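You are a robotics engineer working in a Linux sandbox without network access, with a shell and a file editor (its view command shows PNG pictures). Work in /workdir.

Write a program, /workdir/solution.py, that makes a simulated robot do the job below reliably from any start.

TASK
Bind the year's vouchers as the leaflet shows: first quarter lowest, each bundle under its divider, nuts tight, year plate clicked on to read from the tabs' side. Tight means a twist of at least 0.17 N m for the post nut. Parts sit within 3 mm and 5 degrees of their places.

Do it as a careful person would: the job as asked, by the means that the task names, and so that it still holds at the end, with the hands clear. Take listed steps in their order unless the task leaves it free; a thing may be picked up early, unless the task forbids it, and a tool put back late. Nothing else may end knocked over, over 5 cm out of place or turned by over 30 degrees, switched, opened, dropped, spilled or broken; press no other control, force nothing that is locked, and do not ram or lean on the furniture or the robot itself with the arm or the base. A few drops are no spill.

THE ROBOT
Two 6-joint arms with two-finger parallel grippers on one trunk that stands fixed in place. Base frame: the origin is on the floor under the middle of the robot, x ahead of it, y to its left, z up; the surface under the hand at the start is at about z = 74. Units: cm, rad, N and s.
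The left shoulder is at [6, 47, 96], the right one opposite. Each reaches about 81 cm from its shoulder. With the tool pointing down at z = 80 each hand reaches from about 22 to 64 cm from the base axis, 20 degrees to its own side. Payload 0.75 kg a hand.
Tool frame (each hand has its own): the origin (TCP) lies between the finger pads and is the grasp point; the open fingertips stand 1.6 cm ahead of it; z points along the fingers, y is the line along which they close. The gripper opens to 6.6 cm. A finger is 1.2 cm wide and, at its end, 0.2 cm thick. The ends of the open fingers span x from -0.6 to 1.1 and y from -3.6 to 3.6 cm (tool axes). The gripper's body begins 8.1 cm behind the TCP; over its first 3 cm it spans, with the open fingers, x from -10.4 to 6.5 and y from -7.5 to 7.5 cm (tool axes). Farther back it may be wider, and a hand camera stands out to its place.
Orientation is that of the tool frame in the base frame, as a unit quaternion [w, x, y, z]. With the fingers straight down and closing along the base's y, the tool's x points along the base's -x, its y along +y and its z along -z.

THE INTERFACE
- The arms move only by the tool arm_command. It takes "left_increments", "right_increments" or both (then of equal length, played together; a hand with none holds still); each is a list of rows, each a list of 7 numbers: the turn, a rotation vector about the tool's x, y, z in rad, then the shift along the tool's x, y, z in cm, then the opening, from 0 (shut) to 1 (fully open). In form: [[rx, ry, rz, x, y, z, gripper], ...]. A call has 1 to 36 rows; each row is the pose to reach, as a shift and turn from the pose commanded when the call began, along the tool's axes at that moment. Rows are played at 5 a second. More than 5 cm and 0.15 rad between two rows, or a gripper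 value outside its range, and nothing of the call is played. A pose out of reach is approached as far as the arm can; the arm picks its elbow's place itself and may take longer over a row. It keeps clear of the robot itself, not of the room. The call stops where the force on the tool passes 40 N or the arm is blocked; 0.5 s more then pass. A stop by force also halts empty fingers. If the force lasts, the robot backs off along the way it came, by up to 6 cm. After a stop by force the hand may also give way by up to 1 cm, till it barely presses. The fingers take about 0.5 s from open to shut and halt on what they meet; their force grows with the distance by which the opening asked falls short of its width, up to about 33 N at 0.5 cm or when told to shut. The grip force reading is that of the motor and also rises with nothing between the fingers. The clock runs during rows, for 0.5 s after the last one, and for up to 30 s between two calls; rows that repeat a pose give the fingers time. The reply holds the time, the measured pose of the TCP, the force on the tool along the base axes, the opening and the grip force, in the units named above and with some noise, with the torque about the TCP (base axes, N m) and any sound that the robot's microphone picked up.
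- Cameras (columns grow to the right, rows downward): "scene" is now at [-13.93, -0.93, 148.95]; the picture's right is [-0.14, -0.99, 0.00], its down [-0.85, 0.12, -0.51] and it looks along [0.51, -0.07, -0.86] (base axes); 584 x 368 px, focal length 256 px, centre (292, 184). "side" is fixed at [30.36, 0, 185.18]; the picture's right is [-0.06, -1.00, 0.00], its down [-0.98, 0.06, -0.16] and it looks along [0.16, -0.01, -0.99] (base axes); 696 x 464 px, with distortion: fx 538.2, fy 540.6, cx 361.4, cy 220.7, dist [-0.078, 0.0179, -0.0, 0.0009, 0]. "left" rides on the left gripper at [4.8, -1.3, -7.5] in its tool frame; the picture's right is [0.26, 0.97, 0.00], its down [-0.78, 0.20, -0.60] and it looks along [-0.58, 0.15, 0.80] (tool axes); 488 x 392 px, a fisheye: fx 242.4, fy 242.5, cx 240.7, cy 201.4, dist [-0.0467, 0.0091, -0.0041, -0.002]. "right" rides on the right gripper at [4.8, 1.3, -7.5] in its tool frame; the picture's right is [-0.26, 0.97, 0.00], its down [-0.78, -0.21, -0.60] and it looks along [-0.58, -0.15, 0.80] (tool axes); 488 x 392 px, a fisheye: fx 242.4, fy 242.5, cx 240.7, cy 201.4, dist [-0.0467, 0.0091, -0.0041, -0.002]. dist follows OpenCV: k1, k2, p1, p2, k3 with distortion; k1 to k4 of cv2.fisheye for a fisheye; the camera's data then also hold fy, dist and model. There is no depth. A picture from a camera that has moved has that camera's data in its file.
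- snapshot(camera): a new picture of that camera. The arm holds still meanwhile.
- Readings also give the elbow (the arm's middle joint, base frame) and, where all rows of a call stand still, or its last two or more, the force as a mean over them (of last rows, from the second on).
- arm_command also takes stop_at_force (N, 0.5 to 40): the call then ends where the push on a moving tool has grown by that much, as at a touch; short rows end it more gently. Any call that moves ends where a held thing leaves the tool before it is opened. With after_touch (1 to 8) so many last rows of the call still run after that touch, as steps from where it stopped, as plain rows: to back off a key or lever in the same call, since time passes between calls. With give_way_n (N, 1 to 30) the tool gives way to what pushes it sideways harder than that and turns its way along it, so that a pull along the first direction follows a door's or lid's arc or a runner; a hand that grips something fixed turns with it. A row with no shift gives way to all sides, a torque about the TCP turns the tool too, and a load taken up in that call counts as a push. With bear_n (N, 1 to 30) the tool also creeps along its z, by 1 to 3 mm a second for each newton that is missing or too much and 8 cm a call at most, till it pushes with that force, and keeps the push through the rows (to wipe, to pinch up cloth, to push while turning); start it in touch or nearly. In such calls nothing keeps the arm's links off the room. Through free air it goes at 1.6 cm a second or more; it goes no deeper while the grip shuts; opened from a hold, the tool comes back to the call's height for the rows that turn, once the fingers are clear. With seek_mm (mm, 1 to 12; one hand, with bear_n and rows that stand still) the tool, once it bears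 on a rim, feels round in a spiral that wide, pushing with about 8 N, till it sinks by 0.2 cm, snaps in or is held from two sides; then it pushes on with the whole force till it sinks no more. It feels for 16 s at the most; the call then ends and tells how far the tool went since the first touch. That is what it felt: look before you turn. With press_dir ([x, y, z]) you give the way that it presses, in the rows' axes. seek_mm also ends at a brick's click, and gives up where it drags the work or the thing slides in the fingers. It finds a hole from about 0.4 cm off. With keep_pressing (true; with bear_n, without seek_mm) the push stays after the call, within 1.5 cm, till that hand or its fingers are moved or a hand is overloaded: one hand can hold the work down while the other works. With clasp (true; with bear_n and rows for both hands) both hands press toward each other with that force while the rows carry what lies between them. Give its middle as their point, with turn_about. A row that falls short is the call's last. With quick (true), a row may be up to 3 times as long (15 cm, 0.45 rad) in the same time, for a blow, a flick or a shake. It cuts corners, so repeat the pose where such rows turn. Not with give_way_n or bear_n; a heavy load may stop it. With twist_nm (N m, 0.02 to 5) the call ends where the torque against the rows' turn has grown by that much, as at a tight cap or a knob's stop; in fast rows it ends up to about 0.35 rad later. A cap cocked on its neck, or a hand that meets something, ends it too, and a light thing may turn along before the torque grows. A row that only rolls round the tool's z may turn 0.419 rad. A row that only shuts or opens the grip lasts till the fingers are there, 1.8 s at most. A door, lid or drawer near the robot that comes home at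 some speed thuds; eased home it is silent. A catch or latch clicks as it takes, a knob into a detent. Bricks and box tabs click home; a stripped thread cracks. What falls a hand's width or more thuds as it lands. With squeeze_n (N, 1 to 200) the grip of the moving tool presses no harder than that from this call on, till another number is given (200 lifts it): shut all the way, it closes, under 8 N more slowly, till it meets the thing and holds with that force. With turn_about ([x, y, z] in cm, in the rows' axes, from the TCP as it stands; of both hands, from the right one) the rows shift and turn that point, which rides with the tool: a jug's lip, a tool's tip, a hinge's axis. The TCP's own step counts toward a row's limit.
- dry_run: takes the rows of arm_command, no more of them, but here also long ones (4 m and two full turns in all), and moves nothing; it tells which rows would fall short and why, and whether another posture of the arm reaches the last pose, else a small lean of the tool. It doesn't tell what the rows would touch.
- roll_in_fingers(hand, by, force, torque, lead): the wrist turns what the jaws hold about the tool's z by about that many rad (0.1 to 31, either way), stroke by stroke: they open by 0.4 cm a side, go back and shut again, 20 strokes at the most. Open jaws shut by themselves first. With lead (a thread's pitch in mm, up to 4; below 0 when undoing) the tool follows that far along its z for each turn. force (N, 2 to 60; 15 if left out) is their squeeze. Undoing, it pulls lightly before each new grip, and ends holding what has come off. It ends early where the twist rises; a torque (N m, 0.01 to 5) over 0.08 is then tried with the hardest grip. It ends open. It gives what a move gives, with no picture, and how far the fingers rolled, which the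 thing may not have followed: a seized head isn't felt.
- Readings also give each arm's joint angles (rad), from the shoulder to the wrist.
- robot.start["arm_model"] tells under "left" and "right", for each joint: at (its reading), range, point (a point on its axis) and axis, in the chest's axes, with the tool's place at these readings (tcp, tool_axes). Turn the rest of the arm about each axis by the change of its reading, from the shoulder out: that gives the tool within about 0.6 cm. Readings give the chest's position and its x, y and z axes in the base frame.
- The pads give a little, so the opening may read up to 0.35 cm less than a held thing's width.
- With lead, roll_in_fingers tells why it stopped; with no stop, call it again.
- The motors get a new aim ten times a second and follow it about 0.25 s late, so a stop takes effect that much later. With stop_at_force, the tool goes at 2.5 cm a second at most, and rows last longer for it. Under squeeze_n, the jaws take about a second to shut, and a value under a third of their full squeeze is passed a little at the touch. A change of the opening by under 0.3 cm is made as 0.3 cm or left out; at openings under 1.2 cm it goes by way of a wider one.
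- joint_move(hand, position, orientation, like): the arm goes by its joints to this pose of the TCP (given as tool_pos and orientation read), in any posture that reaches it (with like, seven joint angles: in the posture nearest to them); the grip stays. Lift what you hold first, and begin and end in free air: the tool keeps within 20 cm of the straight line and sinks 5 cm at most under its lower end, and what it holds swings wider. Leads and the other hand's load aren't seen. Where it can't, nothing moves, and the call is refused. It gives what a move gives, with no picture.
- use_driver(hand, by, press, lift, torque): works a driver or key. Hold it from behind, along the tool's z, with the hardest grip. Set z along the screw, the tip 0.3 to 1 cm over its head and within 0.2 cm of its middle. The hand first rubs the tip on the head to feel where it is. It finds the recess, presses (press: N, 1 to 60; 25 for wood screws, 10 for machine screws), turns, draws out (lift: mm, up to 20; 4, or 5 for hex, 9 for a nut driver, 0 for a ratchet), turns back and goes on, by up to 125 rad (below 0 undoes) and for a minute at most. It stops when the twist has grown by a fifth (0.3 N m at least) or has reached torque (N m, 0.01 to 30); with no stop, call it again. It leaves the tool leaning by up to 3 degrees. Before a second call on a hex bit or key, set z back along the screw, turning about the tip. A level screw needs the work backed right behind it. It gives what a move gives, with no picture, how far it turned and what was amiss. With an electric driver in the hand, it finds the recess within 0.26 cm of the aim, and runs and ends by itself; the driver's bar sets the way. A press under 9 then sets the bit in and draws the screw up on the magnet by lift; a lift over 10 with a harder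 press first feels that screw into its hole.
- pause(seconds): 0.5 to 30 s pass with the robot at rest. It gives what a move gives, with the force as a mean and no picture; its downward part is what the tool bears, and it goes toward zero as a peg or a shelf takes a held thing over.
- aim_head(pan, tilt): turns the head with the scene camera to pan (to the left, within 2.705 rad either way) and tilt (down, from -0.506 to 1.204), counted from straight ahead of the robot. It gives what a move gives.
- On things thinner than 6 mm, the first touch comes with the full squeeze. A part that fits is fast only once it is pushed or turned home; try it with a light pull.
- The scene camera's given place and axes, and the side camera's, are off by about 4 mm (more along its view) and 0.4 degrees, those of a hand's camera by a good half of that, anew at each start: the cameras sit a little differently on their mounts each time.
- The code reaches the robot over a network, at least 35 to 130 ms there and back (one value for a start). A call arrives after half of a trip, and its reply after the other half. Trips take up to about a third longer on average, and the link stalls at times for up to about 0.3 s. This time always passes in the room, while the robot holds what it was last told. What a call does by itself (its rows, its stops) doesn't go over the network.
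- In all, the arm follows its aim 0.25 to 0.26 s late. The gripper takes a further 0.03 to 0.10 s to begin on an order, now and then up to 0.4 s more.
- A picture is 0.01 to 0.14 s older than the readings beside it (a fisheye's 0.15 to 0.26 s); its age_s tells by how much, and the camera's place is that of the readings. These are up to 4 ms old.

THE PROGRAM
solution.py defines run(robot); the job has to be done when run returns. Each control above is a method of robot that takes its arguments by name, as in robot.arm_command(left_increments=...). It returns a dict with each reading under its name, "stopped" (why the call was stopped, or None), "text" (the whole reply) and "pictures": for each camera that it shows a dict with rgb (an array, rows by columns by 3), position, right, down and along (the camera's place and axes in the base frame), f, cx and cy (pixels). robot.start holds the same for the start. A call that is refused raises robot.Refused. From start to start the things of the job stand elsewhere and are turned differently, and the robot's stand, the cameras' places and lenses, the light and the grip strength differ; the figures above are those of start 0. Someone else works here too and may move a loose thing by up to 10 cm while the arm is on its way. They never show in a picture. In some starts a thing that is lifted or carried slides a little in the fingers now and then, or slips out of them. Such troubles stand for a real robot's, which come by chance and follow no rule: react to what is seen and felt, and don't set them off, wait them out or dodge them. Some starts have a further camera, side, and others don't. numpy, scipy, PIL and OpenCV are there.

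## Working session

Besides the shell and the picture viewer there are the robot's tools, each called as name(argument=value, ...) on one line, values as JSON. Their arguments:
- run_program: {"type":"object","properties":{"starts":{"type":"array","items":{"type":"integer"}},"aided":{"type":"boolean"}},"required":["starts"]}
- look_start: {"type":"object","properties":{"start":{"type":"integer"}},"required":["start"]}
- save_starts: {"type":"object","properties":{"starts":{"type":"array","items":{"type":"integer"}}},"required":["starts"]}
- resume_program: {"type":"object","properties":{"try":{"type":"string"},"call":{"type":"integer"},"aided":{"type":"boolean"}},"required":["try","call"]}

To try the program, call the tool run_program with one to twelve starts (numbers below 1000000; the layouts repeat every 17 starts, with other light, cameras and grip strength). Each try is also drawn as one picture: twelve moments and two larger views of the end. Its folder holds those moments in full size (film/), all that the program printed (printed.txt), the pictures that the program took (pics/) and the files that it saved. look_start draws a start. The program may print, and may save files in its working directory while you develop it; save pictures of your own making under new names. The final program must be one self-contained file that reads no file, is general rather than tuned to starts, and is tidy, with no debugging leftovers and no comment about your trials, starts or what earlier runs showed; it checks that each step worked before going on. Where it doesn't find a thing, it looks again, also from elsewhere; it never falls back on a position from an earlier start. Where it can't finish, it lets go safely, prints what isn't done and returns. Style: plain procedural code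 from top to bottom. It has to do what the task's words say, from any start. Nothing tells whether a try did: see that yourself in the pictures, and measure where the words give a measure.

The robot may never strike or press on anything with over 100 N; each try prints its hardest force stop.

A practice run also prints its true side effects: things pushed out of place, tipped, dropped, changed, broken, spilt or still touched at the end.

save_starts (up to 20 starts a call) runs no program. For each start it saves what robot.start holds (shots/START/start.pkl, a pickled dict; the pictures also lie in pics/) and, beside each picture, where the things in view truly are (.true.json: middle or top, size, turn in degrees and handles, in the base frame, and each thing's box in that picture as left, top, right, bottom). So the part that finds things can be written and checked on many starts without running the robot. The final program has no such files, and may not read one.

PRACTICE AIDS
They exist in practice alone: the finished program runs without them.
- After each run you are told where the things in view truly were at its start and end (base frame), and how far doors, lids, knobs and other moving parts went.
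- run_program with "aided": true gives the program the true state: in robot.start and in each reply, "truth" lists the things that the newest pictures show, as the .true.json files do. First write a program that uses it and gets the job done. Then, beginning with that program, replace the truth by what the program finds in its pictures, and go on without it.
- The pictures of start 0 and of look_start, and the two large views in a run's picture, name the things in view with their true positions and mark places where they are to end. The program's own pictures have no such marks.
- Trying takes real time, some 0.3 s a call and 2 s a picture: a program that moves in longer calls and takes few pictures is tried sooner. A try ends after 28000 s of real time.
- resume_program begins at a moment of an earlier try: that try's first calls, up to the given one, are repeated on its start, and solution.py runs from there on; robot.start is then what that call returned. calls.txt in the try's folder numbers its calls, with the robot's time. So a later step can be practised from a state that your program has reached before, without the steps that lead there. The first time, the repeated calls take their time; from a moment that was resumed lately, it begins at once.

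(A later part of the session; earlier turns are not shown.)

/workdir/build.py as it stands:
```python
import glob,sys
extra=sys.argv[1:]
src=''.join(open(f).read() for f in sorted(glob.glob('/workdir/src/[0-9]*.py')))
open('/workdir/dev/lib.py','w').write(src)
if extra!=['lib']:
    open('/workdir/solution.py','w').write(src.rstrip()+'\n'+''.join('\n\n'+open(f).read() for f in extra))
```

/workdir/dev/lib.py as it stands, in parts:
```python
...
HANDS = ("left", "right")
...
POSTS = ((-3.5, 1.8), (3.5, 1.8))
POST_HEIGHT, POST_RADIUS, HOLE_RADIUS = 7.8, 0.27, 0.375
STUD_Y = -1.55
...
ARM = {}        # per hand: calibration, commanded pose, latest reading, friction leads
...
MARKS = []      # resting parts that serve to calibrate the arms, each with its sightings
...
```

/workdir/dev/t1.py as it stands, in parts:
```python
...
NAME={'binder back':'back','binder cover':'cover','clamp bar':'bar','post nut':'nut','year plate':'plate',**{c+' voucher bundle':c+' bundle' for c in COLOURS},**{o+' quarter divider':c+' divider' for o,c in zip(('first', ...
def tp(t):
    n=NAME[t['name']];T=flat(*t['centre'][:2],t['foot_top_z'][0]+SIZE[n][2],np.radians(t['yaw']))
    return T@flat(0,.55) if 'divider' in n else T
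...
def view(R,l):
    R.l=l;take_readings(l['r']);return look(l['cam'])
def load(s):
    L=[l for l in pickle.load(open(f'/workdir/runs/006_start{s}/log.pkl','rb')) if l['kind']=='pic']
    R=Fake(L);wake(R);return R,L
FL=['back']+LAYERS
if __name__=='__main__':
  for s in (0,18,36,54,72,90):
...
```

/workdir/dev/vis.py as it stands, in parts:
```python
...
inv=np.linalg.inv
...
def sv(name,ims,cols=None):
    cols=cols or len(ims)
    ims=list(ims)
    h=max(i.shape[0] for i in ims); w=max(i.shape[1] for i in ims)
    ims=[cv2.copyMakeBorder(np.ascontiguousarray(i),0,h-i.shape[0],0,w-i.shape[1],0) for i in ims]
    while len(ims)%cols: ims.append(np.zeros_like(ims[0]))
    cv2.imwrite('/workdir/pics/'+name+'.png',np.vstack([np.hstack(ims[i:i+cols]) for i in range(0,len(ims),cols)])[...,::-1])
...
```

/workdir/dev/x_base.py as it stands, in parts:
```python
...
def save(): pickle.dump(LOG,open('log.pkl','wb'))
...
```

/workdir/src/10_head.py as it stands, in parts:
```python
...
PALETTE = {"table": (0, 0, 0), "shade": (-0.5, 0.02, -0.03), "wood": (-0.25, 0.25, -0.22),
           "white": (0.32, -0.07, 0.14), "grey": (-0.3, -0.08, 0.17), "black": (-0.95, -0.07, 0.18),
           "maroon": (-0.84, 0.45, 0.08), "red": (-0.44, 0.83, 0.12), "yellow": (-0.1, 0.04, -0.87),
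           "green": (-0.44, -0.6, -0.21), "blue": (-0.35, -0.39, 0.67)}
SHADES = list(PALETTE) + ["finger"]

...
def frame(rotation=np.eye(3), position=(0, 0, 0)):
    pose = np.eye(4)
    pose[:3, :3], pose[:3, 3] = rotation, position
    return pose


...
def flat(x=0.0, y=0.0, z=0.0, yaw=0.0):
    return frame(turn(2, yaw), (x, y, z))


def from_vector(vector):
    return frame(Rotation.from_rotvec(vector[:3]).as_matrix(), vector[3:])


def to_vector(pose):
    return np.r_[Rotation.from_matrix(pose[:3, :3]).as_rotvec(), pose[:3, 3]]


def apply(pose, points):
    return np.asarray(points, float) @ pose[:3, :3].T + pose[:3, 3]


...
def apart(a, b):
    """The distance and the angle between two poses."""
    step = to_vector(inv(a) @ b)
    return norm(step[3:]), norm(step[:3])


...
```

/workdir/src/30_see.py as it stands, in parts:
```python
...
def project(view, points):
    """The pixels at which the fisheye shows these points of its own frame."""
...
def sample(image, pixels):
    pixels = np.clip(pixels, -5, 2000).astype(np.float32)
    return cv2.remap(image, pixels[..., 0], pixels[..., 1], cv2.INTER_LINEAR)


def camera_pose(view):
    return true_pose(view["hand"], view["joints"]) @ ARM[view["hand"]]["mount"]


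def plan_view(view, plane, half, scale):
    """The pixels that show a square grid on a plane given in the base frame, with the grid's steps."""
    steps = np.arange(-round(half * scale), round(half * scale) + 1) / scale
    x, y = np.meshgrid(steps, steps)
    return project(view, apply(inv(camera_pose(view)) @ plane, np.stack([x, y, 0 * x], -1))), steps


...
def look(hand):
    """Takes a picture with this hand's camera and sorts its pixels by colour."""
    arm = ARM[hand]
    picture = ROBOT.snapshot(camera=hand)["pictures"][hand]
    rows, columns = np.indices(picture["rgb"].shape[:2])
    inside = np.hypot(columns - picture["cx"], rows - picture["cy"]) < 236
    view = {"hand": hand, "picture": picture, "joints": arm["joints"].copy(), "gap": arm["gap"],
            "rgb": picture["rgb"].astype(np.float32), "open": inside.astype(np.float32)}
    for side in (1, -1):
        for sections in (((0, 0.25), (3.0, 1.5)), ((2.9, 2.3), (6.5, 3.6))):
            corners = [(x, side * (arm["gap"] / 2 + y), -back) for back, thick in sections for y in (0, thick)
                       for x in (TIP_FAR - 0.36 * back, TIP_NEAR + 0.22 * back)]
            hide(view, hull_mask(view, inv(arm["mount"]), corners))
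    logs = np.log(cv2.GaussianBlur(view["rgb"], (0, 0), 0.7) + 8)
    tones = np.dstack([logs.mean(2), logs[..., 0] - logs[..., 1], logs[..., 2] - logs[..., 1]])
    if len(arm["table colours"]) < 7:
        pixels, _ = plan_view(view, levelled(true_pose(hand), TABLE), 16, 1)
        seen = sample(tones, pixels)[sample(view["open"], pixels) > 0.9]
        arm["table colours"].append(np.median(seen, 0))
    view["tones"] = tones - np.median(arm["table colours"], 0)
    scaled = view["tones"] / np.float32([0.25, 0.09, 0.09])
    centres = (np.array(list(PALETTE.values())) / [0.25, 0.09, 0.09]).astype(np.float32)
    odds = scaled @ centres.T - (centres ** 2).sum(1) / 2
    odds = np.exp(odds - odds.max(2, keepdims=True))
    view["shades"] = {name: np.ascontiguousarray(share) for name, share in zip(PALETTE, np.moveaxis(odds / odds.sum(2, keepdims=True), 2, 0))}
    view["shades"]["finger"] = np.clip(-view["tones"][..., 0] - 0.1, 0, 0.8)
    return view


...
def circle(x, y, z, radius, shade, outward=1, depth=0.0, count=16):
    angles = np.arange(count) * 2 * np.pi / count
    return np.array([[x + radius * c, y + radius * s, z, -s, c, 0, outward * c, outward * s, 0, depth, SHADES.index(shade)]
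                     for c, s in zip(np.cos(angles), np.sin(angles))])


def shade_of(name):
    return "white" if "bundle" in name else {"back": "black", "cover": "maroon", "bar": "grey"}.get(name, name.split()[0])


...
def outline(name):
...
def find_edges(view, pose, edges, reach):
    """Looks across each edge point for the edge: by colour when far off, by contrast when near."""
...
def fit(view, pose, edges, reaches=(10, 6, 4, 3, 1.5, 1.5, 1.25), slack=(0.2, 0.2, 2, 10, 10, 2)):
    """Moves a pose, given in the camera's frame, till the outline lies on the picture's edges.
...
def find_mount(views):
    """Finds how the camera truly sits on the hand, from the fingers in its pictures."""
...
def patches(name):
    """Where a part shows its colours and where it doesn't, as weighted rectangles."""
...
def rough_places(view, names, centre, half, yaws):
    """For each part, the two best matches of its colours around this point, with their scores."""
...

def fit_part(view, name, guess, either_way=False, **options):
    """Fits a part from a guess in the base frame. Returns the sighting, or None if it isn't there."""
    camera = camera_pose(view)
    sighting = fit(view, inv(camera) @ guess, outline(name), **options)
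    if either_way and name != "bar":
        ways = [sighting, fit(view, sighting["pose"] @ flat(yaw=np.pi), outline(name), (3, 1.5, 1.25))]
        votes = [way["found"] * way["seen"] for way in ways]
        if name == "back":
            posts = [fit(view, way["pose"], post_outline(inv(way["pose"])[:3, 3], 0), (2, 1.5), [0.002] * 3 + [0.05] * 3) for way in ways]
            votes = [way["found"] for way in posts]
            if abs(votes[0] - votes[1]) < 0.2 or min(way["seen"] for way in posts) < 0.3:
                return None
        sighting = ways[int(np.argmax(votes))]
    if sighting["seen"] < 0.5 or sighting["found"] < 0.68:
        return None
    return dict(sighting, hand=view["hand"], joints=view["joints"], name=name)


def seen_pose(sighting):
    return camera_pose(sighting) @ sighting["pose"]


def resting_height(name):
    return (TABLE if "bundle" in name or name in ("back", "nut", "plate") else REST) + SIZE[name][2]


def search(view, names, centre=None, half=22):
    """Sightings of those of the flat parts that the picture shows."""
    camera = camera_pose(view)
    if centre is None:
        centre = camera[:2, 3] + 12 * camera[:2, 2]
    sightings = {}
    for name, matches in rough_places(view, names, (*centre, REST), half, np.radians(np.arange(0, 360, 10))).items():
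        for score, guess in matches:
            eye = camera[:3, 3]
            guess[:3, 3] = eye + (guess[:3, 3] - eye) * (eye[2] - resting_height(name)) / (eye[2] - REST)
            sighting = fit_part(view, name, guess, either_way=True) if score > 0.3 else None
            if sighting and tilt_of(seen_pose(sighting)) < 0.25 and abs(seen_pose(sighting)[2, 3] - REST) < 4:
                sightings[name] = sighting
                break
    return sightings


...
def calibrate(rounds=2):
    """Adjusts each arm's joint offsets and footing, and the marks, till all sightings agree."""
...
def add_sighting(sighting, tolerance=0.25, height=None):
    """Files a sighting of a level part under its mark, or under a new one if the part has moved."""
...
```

View /workdir/pics/a.png

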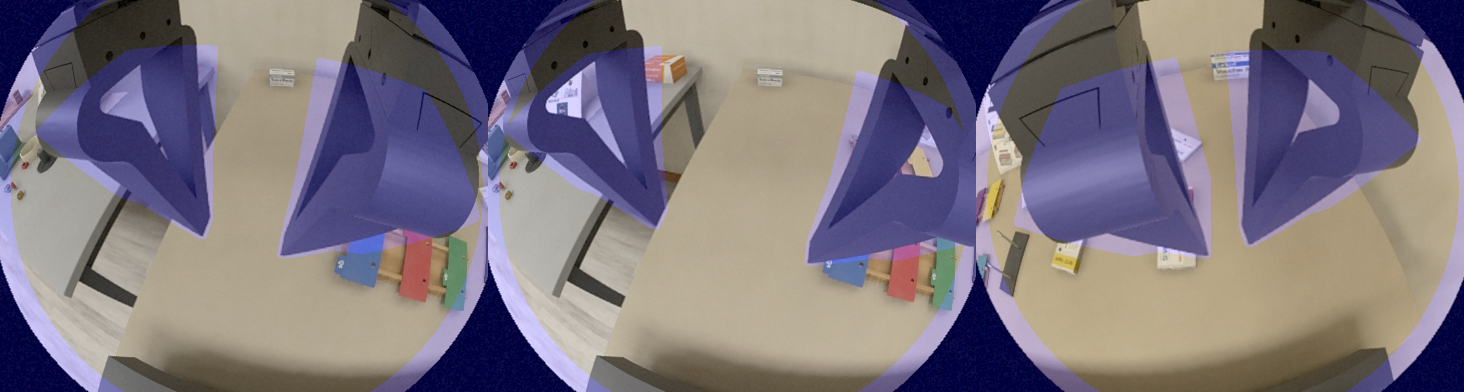

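```bash
cd /workdir; python3 - <<'E'
s=open('src/30_see.py').read()
s=s.replace('< 236','< 247').replace('((2.9, 2.3), (6.5, 3.6))','((2.9, 2.3), (6.5, 3.6)), ((6.5, 3.6), (10, 3.6))')
a=s.index('def fit_part');b=s.index('def seen_pose')
s=s[:a]+'''def share_of(view, pose, bounds, shade, z=0.0):
    """How much of this rectangle has the colour, as far as it is in view; the pose is in the camera's frame."""
    x, y = np.meshgrid(np.linspace(*bounds[:2], 14)[1:-1], np.linspace(*bounds[2:], 10)[1:-1])
    pixels = project(view, apply(pose, np.stack([x, y, 0 * x + z], -1)))
    shown = sample(view["open"], pixels)
    return (sample(view["shades"][shade], pixels) * shown).sum() / max(shown.sum(), 12)


def post_contrast(view, pose, low=0.5):
    """How much the fainter post stands out from what is behind it; the pose is in the camera's frame."""
    contrasts = []
    for post in POSTS:
        across = np.cross((0, 0, 1), inv(pose)[:3, 3] - (*post, 0))
        points = np.array([[(*post, z) + shift * across / norm(across) for shift in (-0.6, 0, 0.6)]
                           for z in np.linspace(low, POST_HEIGHT - 0.2, 30)])
        pixels = project(view, apply(pose, points))
        shown, colours = sample(view["open"], pixels).min(1) > 0.5, sample(view["rgb"], pixels)
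        if shown.sum() > 12:
            contrasts.append(norm(colours[:, ::2] - colours[:, 1:2], axis=2).min(1)[shown].mean())
    return min(contrasts, default=np.nan)


def right_way_round(view, name, pose):
    """Tells the back's sides apart by its posts and the cover's by its stud. None if the picture can't."""
    ways = [pose, pose @ flat(yaw=np.pi)]
    if name == "back":
        votes = [post_contrast(view, way) / 12 for way in ways]
    else:
        votes = [2 - 2 * share_of(view, way, (-0.9, 0.9, STUD_Y - 0.3, STUD_Y + 0.3), "maroon", 0.5) for way in ways]
    return ways[int(np.argmax(votes))] if max(votes) > 1 and max(votes) > 2 * min(votes) and np.isfinite(votes).all() else None


def fit_part(view, name, guess, **options):
    """Fits a part from a guess in the camera's frame. Returns the sighting, or None if it isn't there."""
    sighting = fit(view, guess, outline(name), **options)
    if sighting["seen"] < 0.45 or sighting["found"] < 0.68:
        return None
    if any(share_of(view, sighting["pose"], bounds, shade) < 0.45 for *bounds, shade, weight in patches(name) if weight > 0.5):
        return None
    return dict(sighting, hand=view["hand"], joints=view["joints"], name=name)


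'''+s[b:]
s=s.replace('''            sighting = fit_part(view, name, guess, either_way=True) if score > 0.3 else None
''','''            sighting = fit_part(view, name, inv(camera) @ guess) if score > 0.3 else None
            if sighting and name in ("back", "cover"):
                guess = right_way_round(view, name, sighting["pose"])
                sighting = None if guess is None else fit_part(view, name, guess, reaches=(1.5, 1.25))
''')
open('src/30_see.py','w').write(s)
E
python3 build.py lib; cd dev; cat > t2.py <<'E'
from t1 import *
import collections
cal={}
PL=[];ST=collections.defaultdict(list)
for s in (0,18,36,54,72,90):
    R,L=load(s);t0=time.time()
    TR={NAME[t['name']]:tp(t) for l in L for t in l['truth'] if t['name'] in NAME}
    for h in HANDS:
        V=[view(R,l) for l in L if l['cam']==h and l['tag']=='survey']
        find_mount(V)
        for v in V:
            for n,x in search(v,FL).items(): add_sighting(x,6,resting_height(n))
            calibrate(4)
    print(s,[(m['name'][:7],len(m['sightings']),round(float(apart(m['pose'],TR[m['name']])[0]),1),int(57*apart(m['pose'],TR[m['name']])[1])) for m in MARKS if apart(m['pose'],TR[m['name']])[0]>1.2 or apart(m['pose'],TR[m['name']])[1]>.05],set(FL)-{m['name'] for m in MARKS})
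    for l in L:
        if l['tag']=='obj' and l['thing']['size'][0]>12:
            n=NAME[l['thing']['name']];v=view(R,l);x=search(v,[n],TR[n][:2,3],5).get(n)
            if x is None or apart(seen_pose(x),TR[n])[1]>.1: print('   miss',n,x is None)
            else: add_sighting(x,6,resting_height(n))
    calibrate(6)
    d=np.mean([to_vector(m['pose']@inv(TR[m['name']])) for m in MARKS if len(m['sightings'])>3],0)
    cal[s]=(pickle.dumps({h:ARM[h] for h in HANDS}),d)
    for l in L:
        if l['cam']=='scene' or l['tag']=='grip': continue
        v=view(R,l)
        for t in l['truth']:
            n=NAME.get(t['name'])
            if n not in('nut','bar','plate'): continue
            P=from_vector(d)@tp(t);C=inv(camera_pose(v))@P
            if norm(C[:3,3])>33 or sample(v['open'],project(v,C[None,None,:3,3]))[0,0]<1: continue
            pts={'nut':[(.85*np.cos(a),.85*np.sin(a),0) for a in range(12)],'bar':[(x,0,0) for x in np.arange(-2.5,2.5,.5)],'plate':[(x,.8,0) for x in np.arange(-1.5,1.5,.3)]}[n]
            ST[n].append(np.median(sample(v['tones'],project(v,apply(C,pts))[None])[0],0))
            if n=='plate' and l.get('thing')==t: PL.append(sample(v['rgb'],plan_view(v,P,2.6,100)[0])[::-1][130:-130])
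pickle.dump(cal,open('cal006.pkl','wb'))
for n in ST: print(n,len(ST[n]),*np.percentile(ST[n],[0,5,25,50,75,95,100],axis=0).T)
G=[p.mean(2)/p.mean() for p in PL];ref=G[2];A=[]
for g in G:
    w=np.eye(2,3,dtype=np.float32);cv2.findTransformECC(ref[50:-50,60:-60].copy(),g[50:-50,60:-60].copy(),w,cv2.MOTION_TRANSLATION);A.append((g,w))
m=np.mean([w[:,2] for g,w in A],0)
im=np.mean([cv2.warpAffine(g,w-np.c_[np.zeros((2,2)),m],g.shape[::-1],flags=cv2.WARP_INVERSE_MAP) for g,w in A],0)
im=cv2.cvtColor(cv2.resize((im*150).clip(0,255).astype(np.uint8),None,fx=2,fy=2),cv2.COLOR_GRAY2RGB)
im[60::100,::4]=(255,0,0);im[::4,20::100]=(255,0,0)
sv('a',[im]);np.save('/tmp/plate',im)
E
python3 t2.py | sed "s/array//g; s/'//g"
```

```text
0 [(red div, 1, 0.5, 178)] {bar}
   miss back True
   miss red bundle True
   miss blue bundle True
18 [(cover, 2, 1.4, 0)] {yellow divider, red bundle, bar, green bundle}
   miss back True
   miss back True
   miss back True
   miss red bundle True
   miss blue bundle False
36 [(blue bu, 1, 1.6, 1)] {yellow divider, bar}
   miss cover True
54 [(red div, 1, 0.1, 178), (red div, 2, 0.2, 178)] {bar}
   miss cover True
   miss cover False
   miss cover True
72 [] {bar, green bundle}
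   miss blue bundle True
   miss cover True
   miss red bundle False
90 [(red div, 1, 0.4, 178), (blue di, 2, 0.7, 178)] {bar}
   miss blue divider True
   miss cover True
   miss back True
bar 58 [-0.48 -0.41 -0.24 -0.19 -0.15 -0.08 -0.03] [-0.06 -0.05 -0.04 -0.04 -0.03 -0.02 -0.01] [0.06 0.06 0.07 0.09 0.1  0.13 0.15]
nut 141 [-0.83 -0.33 -0.2  -0.13 -0.05  0.19  0.66] [-0.12 -0.08 -0.04 -0.03 -0.02  0.01  0.21] [-0.83 -0.01  0.05  0.07  0.1   0.18  0.24]
plate 44 [-0.28 -0.2  -0.09  0.02  0.15  0.27  0.33] [-0.03 -0.03 -0.02 -0.01 -0.    0.01  0.01] [-0.07 -0.04 -0.02 -0.01  0.01  0.04  0.04]Traceback (most recent call last):
  File "/workdir/dev/t2.py", line 38, in <module>
    w=np.eye(2,3,dtype=np.float32);cv2.findTransformECC(ref[50:-50,60:-60].copy(),g[50:-50,60:-60].copy(),w,cv2.MOTION_TRANSLATION);A.append((g,w))
                                   ~~~~~~~~~~~~~~~~~~~~^^^^^^^^^^^^^^^^^^^^^^^^^^^^^^^^^^^^^^^^^^^^^^^^^^^^^^^^^^^^^^^^^^^^^^^^^^^^
cv2.error: OpenCV(4.12.0) /io/opencv/modules/video/src/ecc.cpp:589: error: (-7:Iterations do not converge) The algorithm stopped before its convergence. The correlation is going to be minimized. Images may be uncorrelated or non-overlapped in function 'findTransformECC'
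```

View /workdir/pics/a.png

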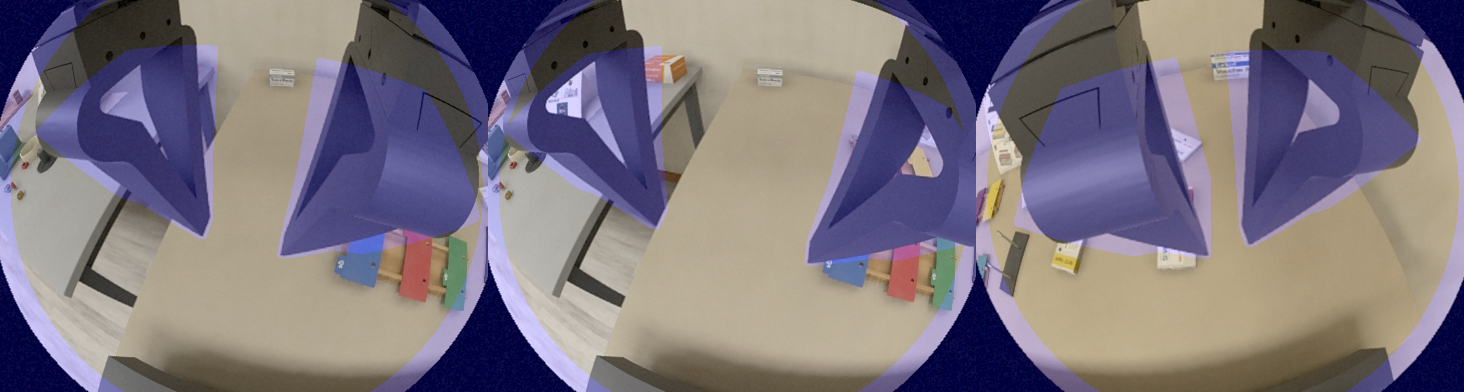

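```bash
cd /workdir; python3 - <<'E'
s=open('src/30_see.py').read()
s=s.replace('''    view["shades"]["finger"] = np.clip(-view["tones"][..., 0] - 0.1, 0, 0.8)
''','''    light, red, blue = np.moveaxis(view["tones"], 2, 0)
    view["shades"]["finger"] = np.clip(-light - 0.1, 0, 0.8)
    view["shades"]["metal"] = np.clip(np.min([(blue - red - 0.03) / 0.07, (light + 0.7) / 0.2, (0.3 - np.abs(blue)) / 0.05,
                                              (0.16 - np.abs(red)) / 0.05], 0), 0, 1)
''').replace('"grey"','"metal"')
a=s.index('def right_way_round');b=s.index('def fit_part')
s=s[:a]+'''def right_way_round(view, name, pose):
    """Tells a part's sides apart by its posts, stud or tab. None if the picture can't."""
    ways = [pose, pose @ flat(yaw=np.pi)]
    if name == "back":
        votes = [post_contrast(view, way) / 12 for way in ways]
    elif name == "cover":
        votes = [2 - 2 * share_of(view, way, (-0.9, 0.9, STUD_Y - 0.3, STUD_Y + 0.3), "maroon", 0.5) for way in ways]
    elif "divider" in name:
        votes = [2 * share_of(view, way, patches(name)[2][:4], shade_of(name)) for way in ways]
    else:
        return pose
    return ways[int(np.argmax(votes))] if max(votes) > 1 and max(votes) > 2 * min(votes) and np.isfinite(votes).all() else None


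'''+s[b:]
s=s.replace('''            if sighting and name in ("back", "cover"):
                guess = right_way_round(view, name, sighting["pose"])
                sighting = None if guess is None else fit_part(view, name, guess, reaches=(1.5, 1.25))
''','''            if sighting:
                guess = right_way_round(view, name, sighting["pose"])
                sighting = None if guess is None else fit_part(view, name, guess, reaches=(3, 1.5, 1.25))
''')
open('src/30_see.py','w').write(s)
s=open('src/10_head.py').read()
s=s.replace('''"white": (0.32, -0.07, 0.14), "grey": (-0.3, -0.08, 0.17), "black"''','''"white": (0.32, -0.07, 0.14), "grey": (-0.2, -0.04, 0.09), "black"''').replace('["finger"]','["finger", "metal"]')
open('src/10_head.py','w').write(s)
s=open('dev/t2.py').read()
s=s.replace("print('   miss',n,x is None)","MS.append(cv2.resize(l['pic']['rgb'][::-1,::-1],None,fx=.5,fy=.5));print('   miss',n,x is None)").replace('cal={}','cal={};MS=[]').replace("for n in ST","sv('b',MS,6)\nfor n in ST")
s=s.replace("cv2.findTransformECC(ref[50:-50,60:-60].copy(),g[50:-50,60:-60].copy(),w,cv2.MOTION_TRANSLATION)","w[:,2]=np.array(cv2.minMaxLoc(cv2.matchTemplate(g,ref[50:-50,60:-60].copy(),cv2.TM_CCOEFF_NORMED))[3])-[60,50]").replace("m=np.mean([w[:,2]","m=np.median([w[:,2]").replace("np.mean([cv2.warp","np.median([cv2.warp")
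open('dev/t2.py','w').write(s)
E
python3 build.py lib; cd dev; python3 t2.py | sed "s/array//g; s/'//g"
```

```text
0 [(blue di, 1, 0.3, 176), (bar, 1, 46.4, 136), (bar, 1, 51.0, 72), (bar, 1, 46.9, 135)] set()
   miss back True
   miss red bundle True
   miss blue bundle True
18 [(cover, 2, 1.4, 0), (bar, 1, 1.6, 1), (bar, 1, 71.2, 86)] {yellow divider, red bundle, green bundle}
   miss cover True
   miss red bundle True
36 [(bar, 1, 0.7, 178), (bar, 1, 34.2, 9), (bar, 1, 80.3, 21), (bar, 1, 45.9, 18)] {yellow divider, blue bundle}
   miss blue divider True
   miss cover True
   miss cover True
54 [(bar, 1, 31.8, 94), (bar, 1, 60.4, 12), (bar, 1, 59.1, 175)] {green bundle}
   miss cover True
   miss cover True
72 [(bar, 1, 1.9, 1), (bar, 1, 84.9, 62)] {red divider, green bundle}
   miss yellow bundle True
   miss blue bundle True
   miss cover True
   miss cover True
   miss red bundle False
90 [(bar, 1, 0.7, 178), (bar, 1, 1.8, 1), (bar, 1, 39.2, 106), (bar, 2, 57.3, 23)] set()
   miss cover True
   miss cover True
   miss back True
bar 58 [-0.49 -0.41 -0.24 -0.19 -0.14 -0.08 -0.02] [-0.06 -0.05 -0.04 -0.04 -0.03 -0.02 -0.01] [0.06 0.06 0.07 0.09 0.1  0.13 0.15]
nut 140 [-0.84 -0.33 -0.2  -0.12 -0.05  0.19  0.66] [-0.12 -0.08 -0.04 -0.03 -0.02  0.01  0.21] [-0.75 -0.01  0.05  0.07  0.1   0.18  0.24]
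plate 44 [-0.27 -0.22 -0.09  0.01  0.14  0.27  0.34] [-0.04 -0.03 -0.02 -0.02 -0.    0.01  0.01] [-0.07 -0.04 -0.03 -0.01  0.01  0.04  0.04]
```

View /workdir/pics/a.png

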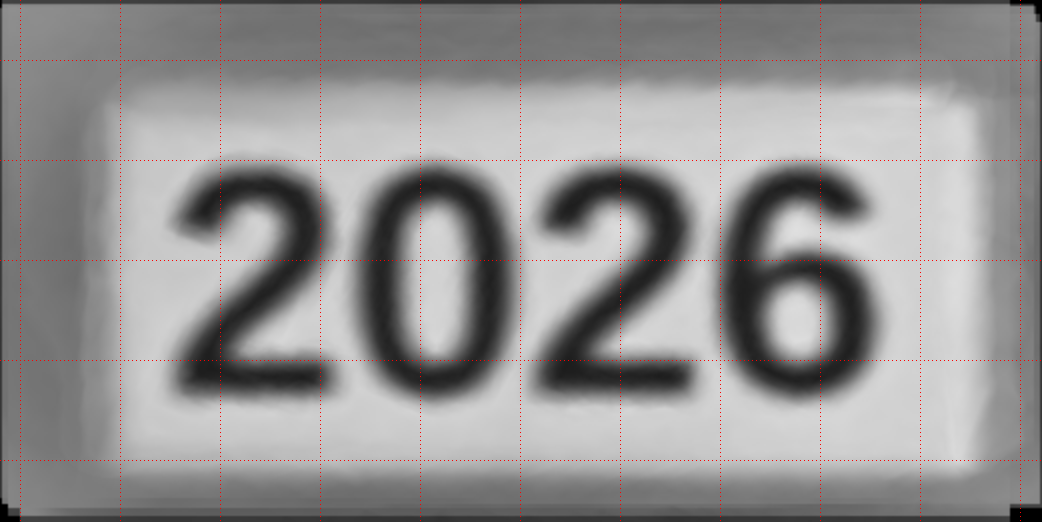

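View /workdir/pics/b.png

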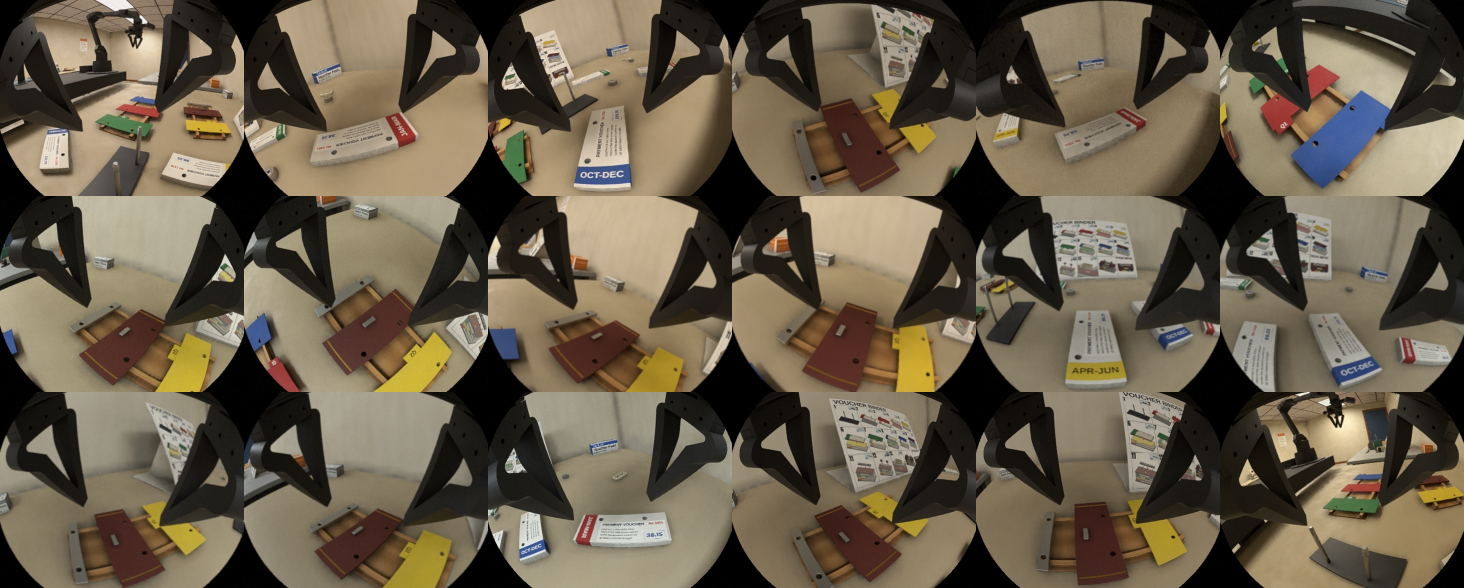

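```bash
cd /workdir; python3 - <<'E'
s=open('src/30_see.py').read()
s=s.replace('''    view["tones"] = tones - np.median(arm["table colours"], 0)
''','''    view["tones"] = tones - np.median(arm["table colours"], 0)
    bare = ((norm(view["tones"][..., 1:], axis=2) < 0.06) * view["open"])[::4, ::4]
    shadow = cv2.GaussianBlur(bare * view["tones"][::4, ::4, 0], (0, 0), 9) / (cv2.GaussianBlur(bare, (0, 0), 9) + 0.03)
    view["tones"][..., 0] -= cv2.resize(shadow, inside.shape[::-1])
''')
open('src/30_see.py','w').write(s)
s=open('src/10_head.py').read()
s=s.replace('''"white": (0.32, -0.07, 0.14), "grey": (-0.2, -0.04, 0.09), "black": (-0.95, -0.07, 0.18)''','''"white": (0.25, -0.07, 0.14), "black": (-0.85, -0.07, 0.18)''')
open('src/10_head.py','w').write(s)
E
python3 build.py lib; cd dev; cat > t3.py <<'E'
from t1 import *
cal=pickle.load(open('cal006.pkl','rb'))
def dbg(v,T,E,reach=1.25,sc=2):
    im=cv2.resize((255*(v['rgb']/255)**.7).astype(np.uint8),None,fx=sc,fy=sc,interpolation=cv2.INTER_CUBIC)
    for u in project(v,apply(T,E[:,:3])): cv2.circle(im,tuple(np.round((u+.5)*sc-.5).astype(int)),0,(0,255,255),-1)
    pts,pix,nr,miss,us=find_edges(v,T,E,reach)
    for u,n,m in zip(pix,nr,miss): cv2.circle(im,tuple(np.round((u+n*m+.5)*sc-.5).astype(int)),1,(0,255,0) if abs(m)<.8 else (255,0,0),-1)
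    u=project(v,apply(T,E[:,:3]))*sc;a=np.maximum(u.min(0).astype(int)-20,0);b=u.max(0).astype(int)+20
    return im[a[1]:b[1],a[0]:b[0]][::-1,::-1]
if __name__=='__main__':
  ims=[]
  for s in (0,18,36,54,72,90):
    R,L=load(s);ARM.update(pickle.loads(cal[s][0]))
    for l in L:
        if l['tag']=='obj' and l['thing']['size'][0]>10:
            n=NAME[l['thing']['name']];v=view(R,l);P=tp(l['thing']);x=search(v,[n],P[:2,3],5).get(n)
            if x is None or (apart(seen_pose(x),P)[1]>.1 and n!='bar'):
                sc,g=rough_places(v,[n],(*P[:2,3],P[2,3]),5,np.radians(np.arange(0,360,10)))[n][0]
                f=fit(v,inv(camera_pose(v))@g,outline(n))
                print(s,n,x is None,'%.2f seen %.2f found %.2f'%(sc,f['seen'],f['found']),np.array(apart(camera_pose(v)@f['pose'],P)),np.array([share_of(v,f['pose'],b,sh) for *b,sh,w in patches(n)]),right_way_round(v,n,f['pose']) is None)
                ims.append(dbg(v,f['pose'],outline(n)))
  sv('a',ims[:9],3)
E
python3 t3.py
```

```text
0 cover False 0.85 seen 0.95 found 0.96 [0.64 0.  ] [0.93 0.7 ] False
0 cover True 0.83 seen 0.92 found 0.88 [0.62 0.  ] [0.92 0.72] False
0 back True 0.54 seen 0.68 found 0.86 [0.15 3.09] [0.72 0.51] True
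0 red bundle True 0.68 seen 0.96 found 0.67 [0.89 0.13] [0.64 0.69 0.35 0.12] False
0 green bundle False 0.82 seen 1.00 found 0.75 [0.81 0.11] [0.86 0.73 0.46 0.12] False
18 back True 0.72 seen 0.75 found 0.93 [0.9 0. ] [0.98 0.69] False
18 bar True 0.93 seen 0.98 found 0.75 [0.94 3.14] [0.96 0.38] False
18 blue bundle False 0.88 seen 0.98 found 0.74 [0.82 0.13] [0.9  0.78 0.49 0.12] False
18 blue bundle False 0.87 seen 0.94 found 0.73 [0.79 0.11] [0.88 0.77 0.48 0.12] False
18 blue bundle False 0.84 seen 0.97 found 0.83 [0.84 0.18] [0.84 0.79 0.45 0.12] False
36 blue divider True 0.95 seen 0.93 found 0.74 [0.72 3.13] [0.98 0.75 0.  ] True
36 cover True 0.86 seen 0.95 found 0.88 [0.84 0.  ] [0.9  0.71] False
36 bar True 0.87 seen 1.00 found 0.83 [0.8 3.1] [0.91 0.44] False
36 red bundle True 0.73 seen 0.94 found 0.68 [0.81 0.13] [0.85 0.6  0.47 0.1 ] False
36 red bundle False 0.74 seen 0.93 found 0.77 [0.65 0.1 ] [0.9  0.65 0.5  0.11] False
54 cover False 0.84 seen 1.00 found 0.71 [0.55 0.1 ] [0.95 0.68] False
54 cover True 0.84 seen 0.98 found 0.65 [0.41 0.07] [0.97 0.69] False
54 bar True 0.68 seen 1.00 found 0.50 [0.44 3.1 ] [0.76 0.43] False
54 back True 0.81 seen 0.93 found 0.83 [0.23 3.13] [0.94 0.67] True
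72 blue bundle False 0.83 seen 1.00 found 0.68 [0.78 0.18] [0.85 0.75 0.47 0.12] False
72 cover True 0.84 seen 0.98 found 0.53 [0.55 3.14] [0.96 0.7 ] False
72 red bundle False 0.78 seen 1.00 found 0.69 [0.34 0.15] [0.9  0.57 0.48 0.11] False
90 cover True 0.84 seen 1.00 found 0.94 [0.53 0.01] [0.89 0.7 ] False
90 bar True 0.93 seen 1.00 found 0.84 [0.95 0.26] [0.95 0.4 ] False
90 bar True 0.95 seen 1.00 found 0.65 [0.49 3.13] [0.95 0.4 ] False
90 green bundle False 0.82 seen 0.97 found 0.78 [0.75 0.11] [0.92 0.65 0.51 0.11] False
```

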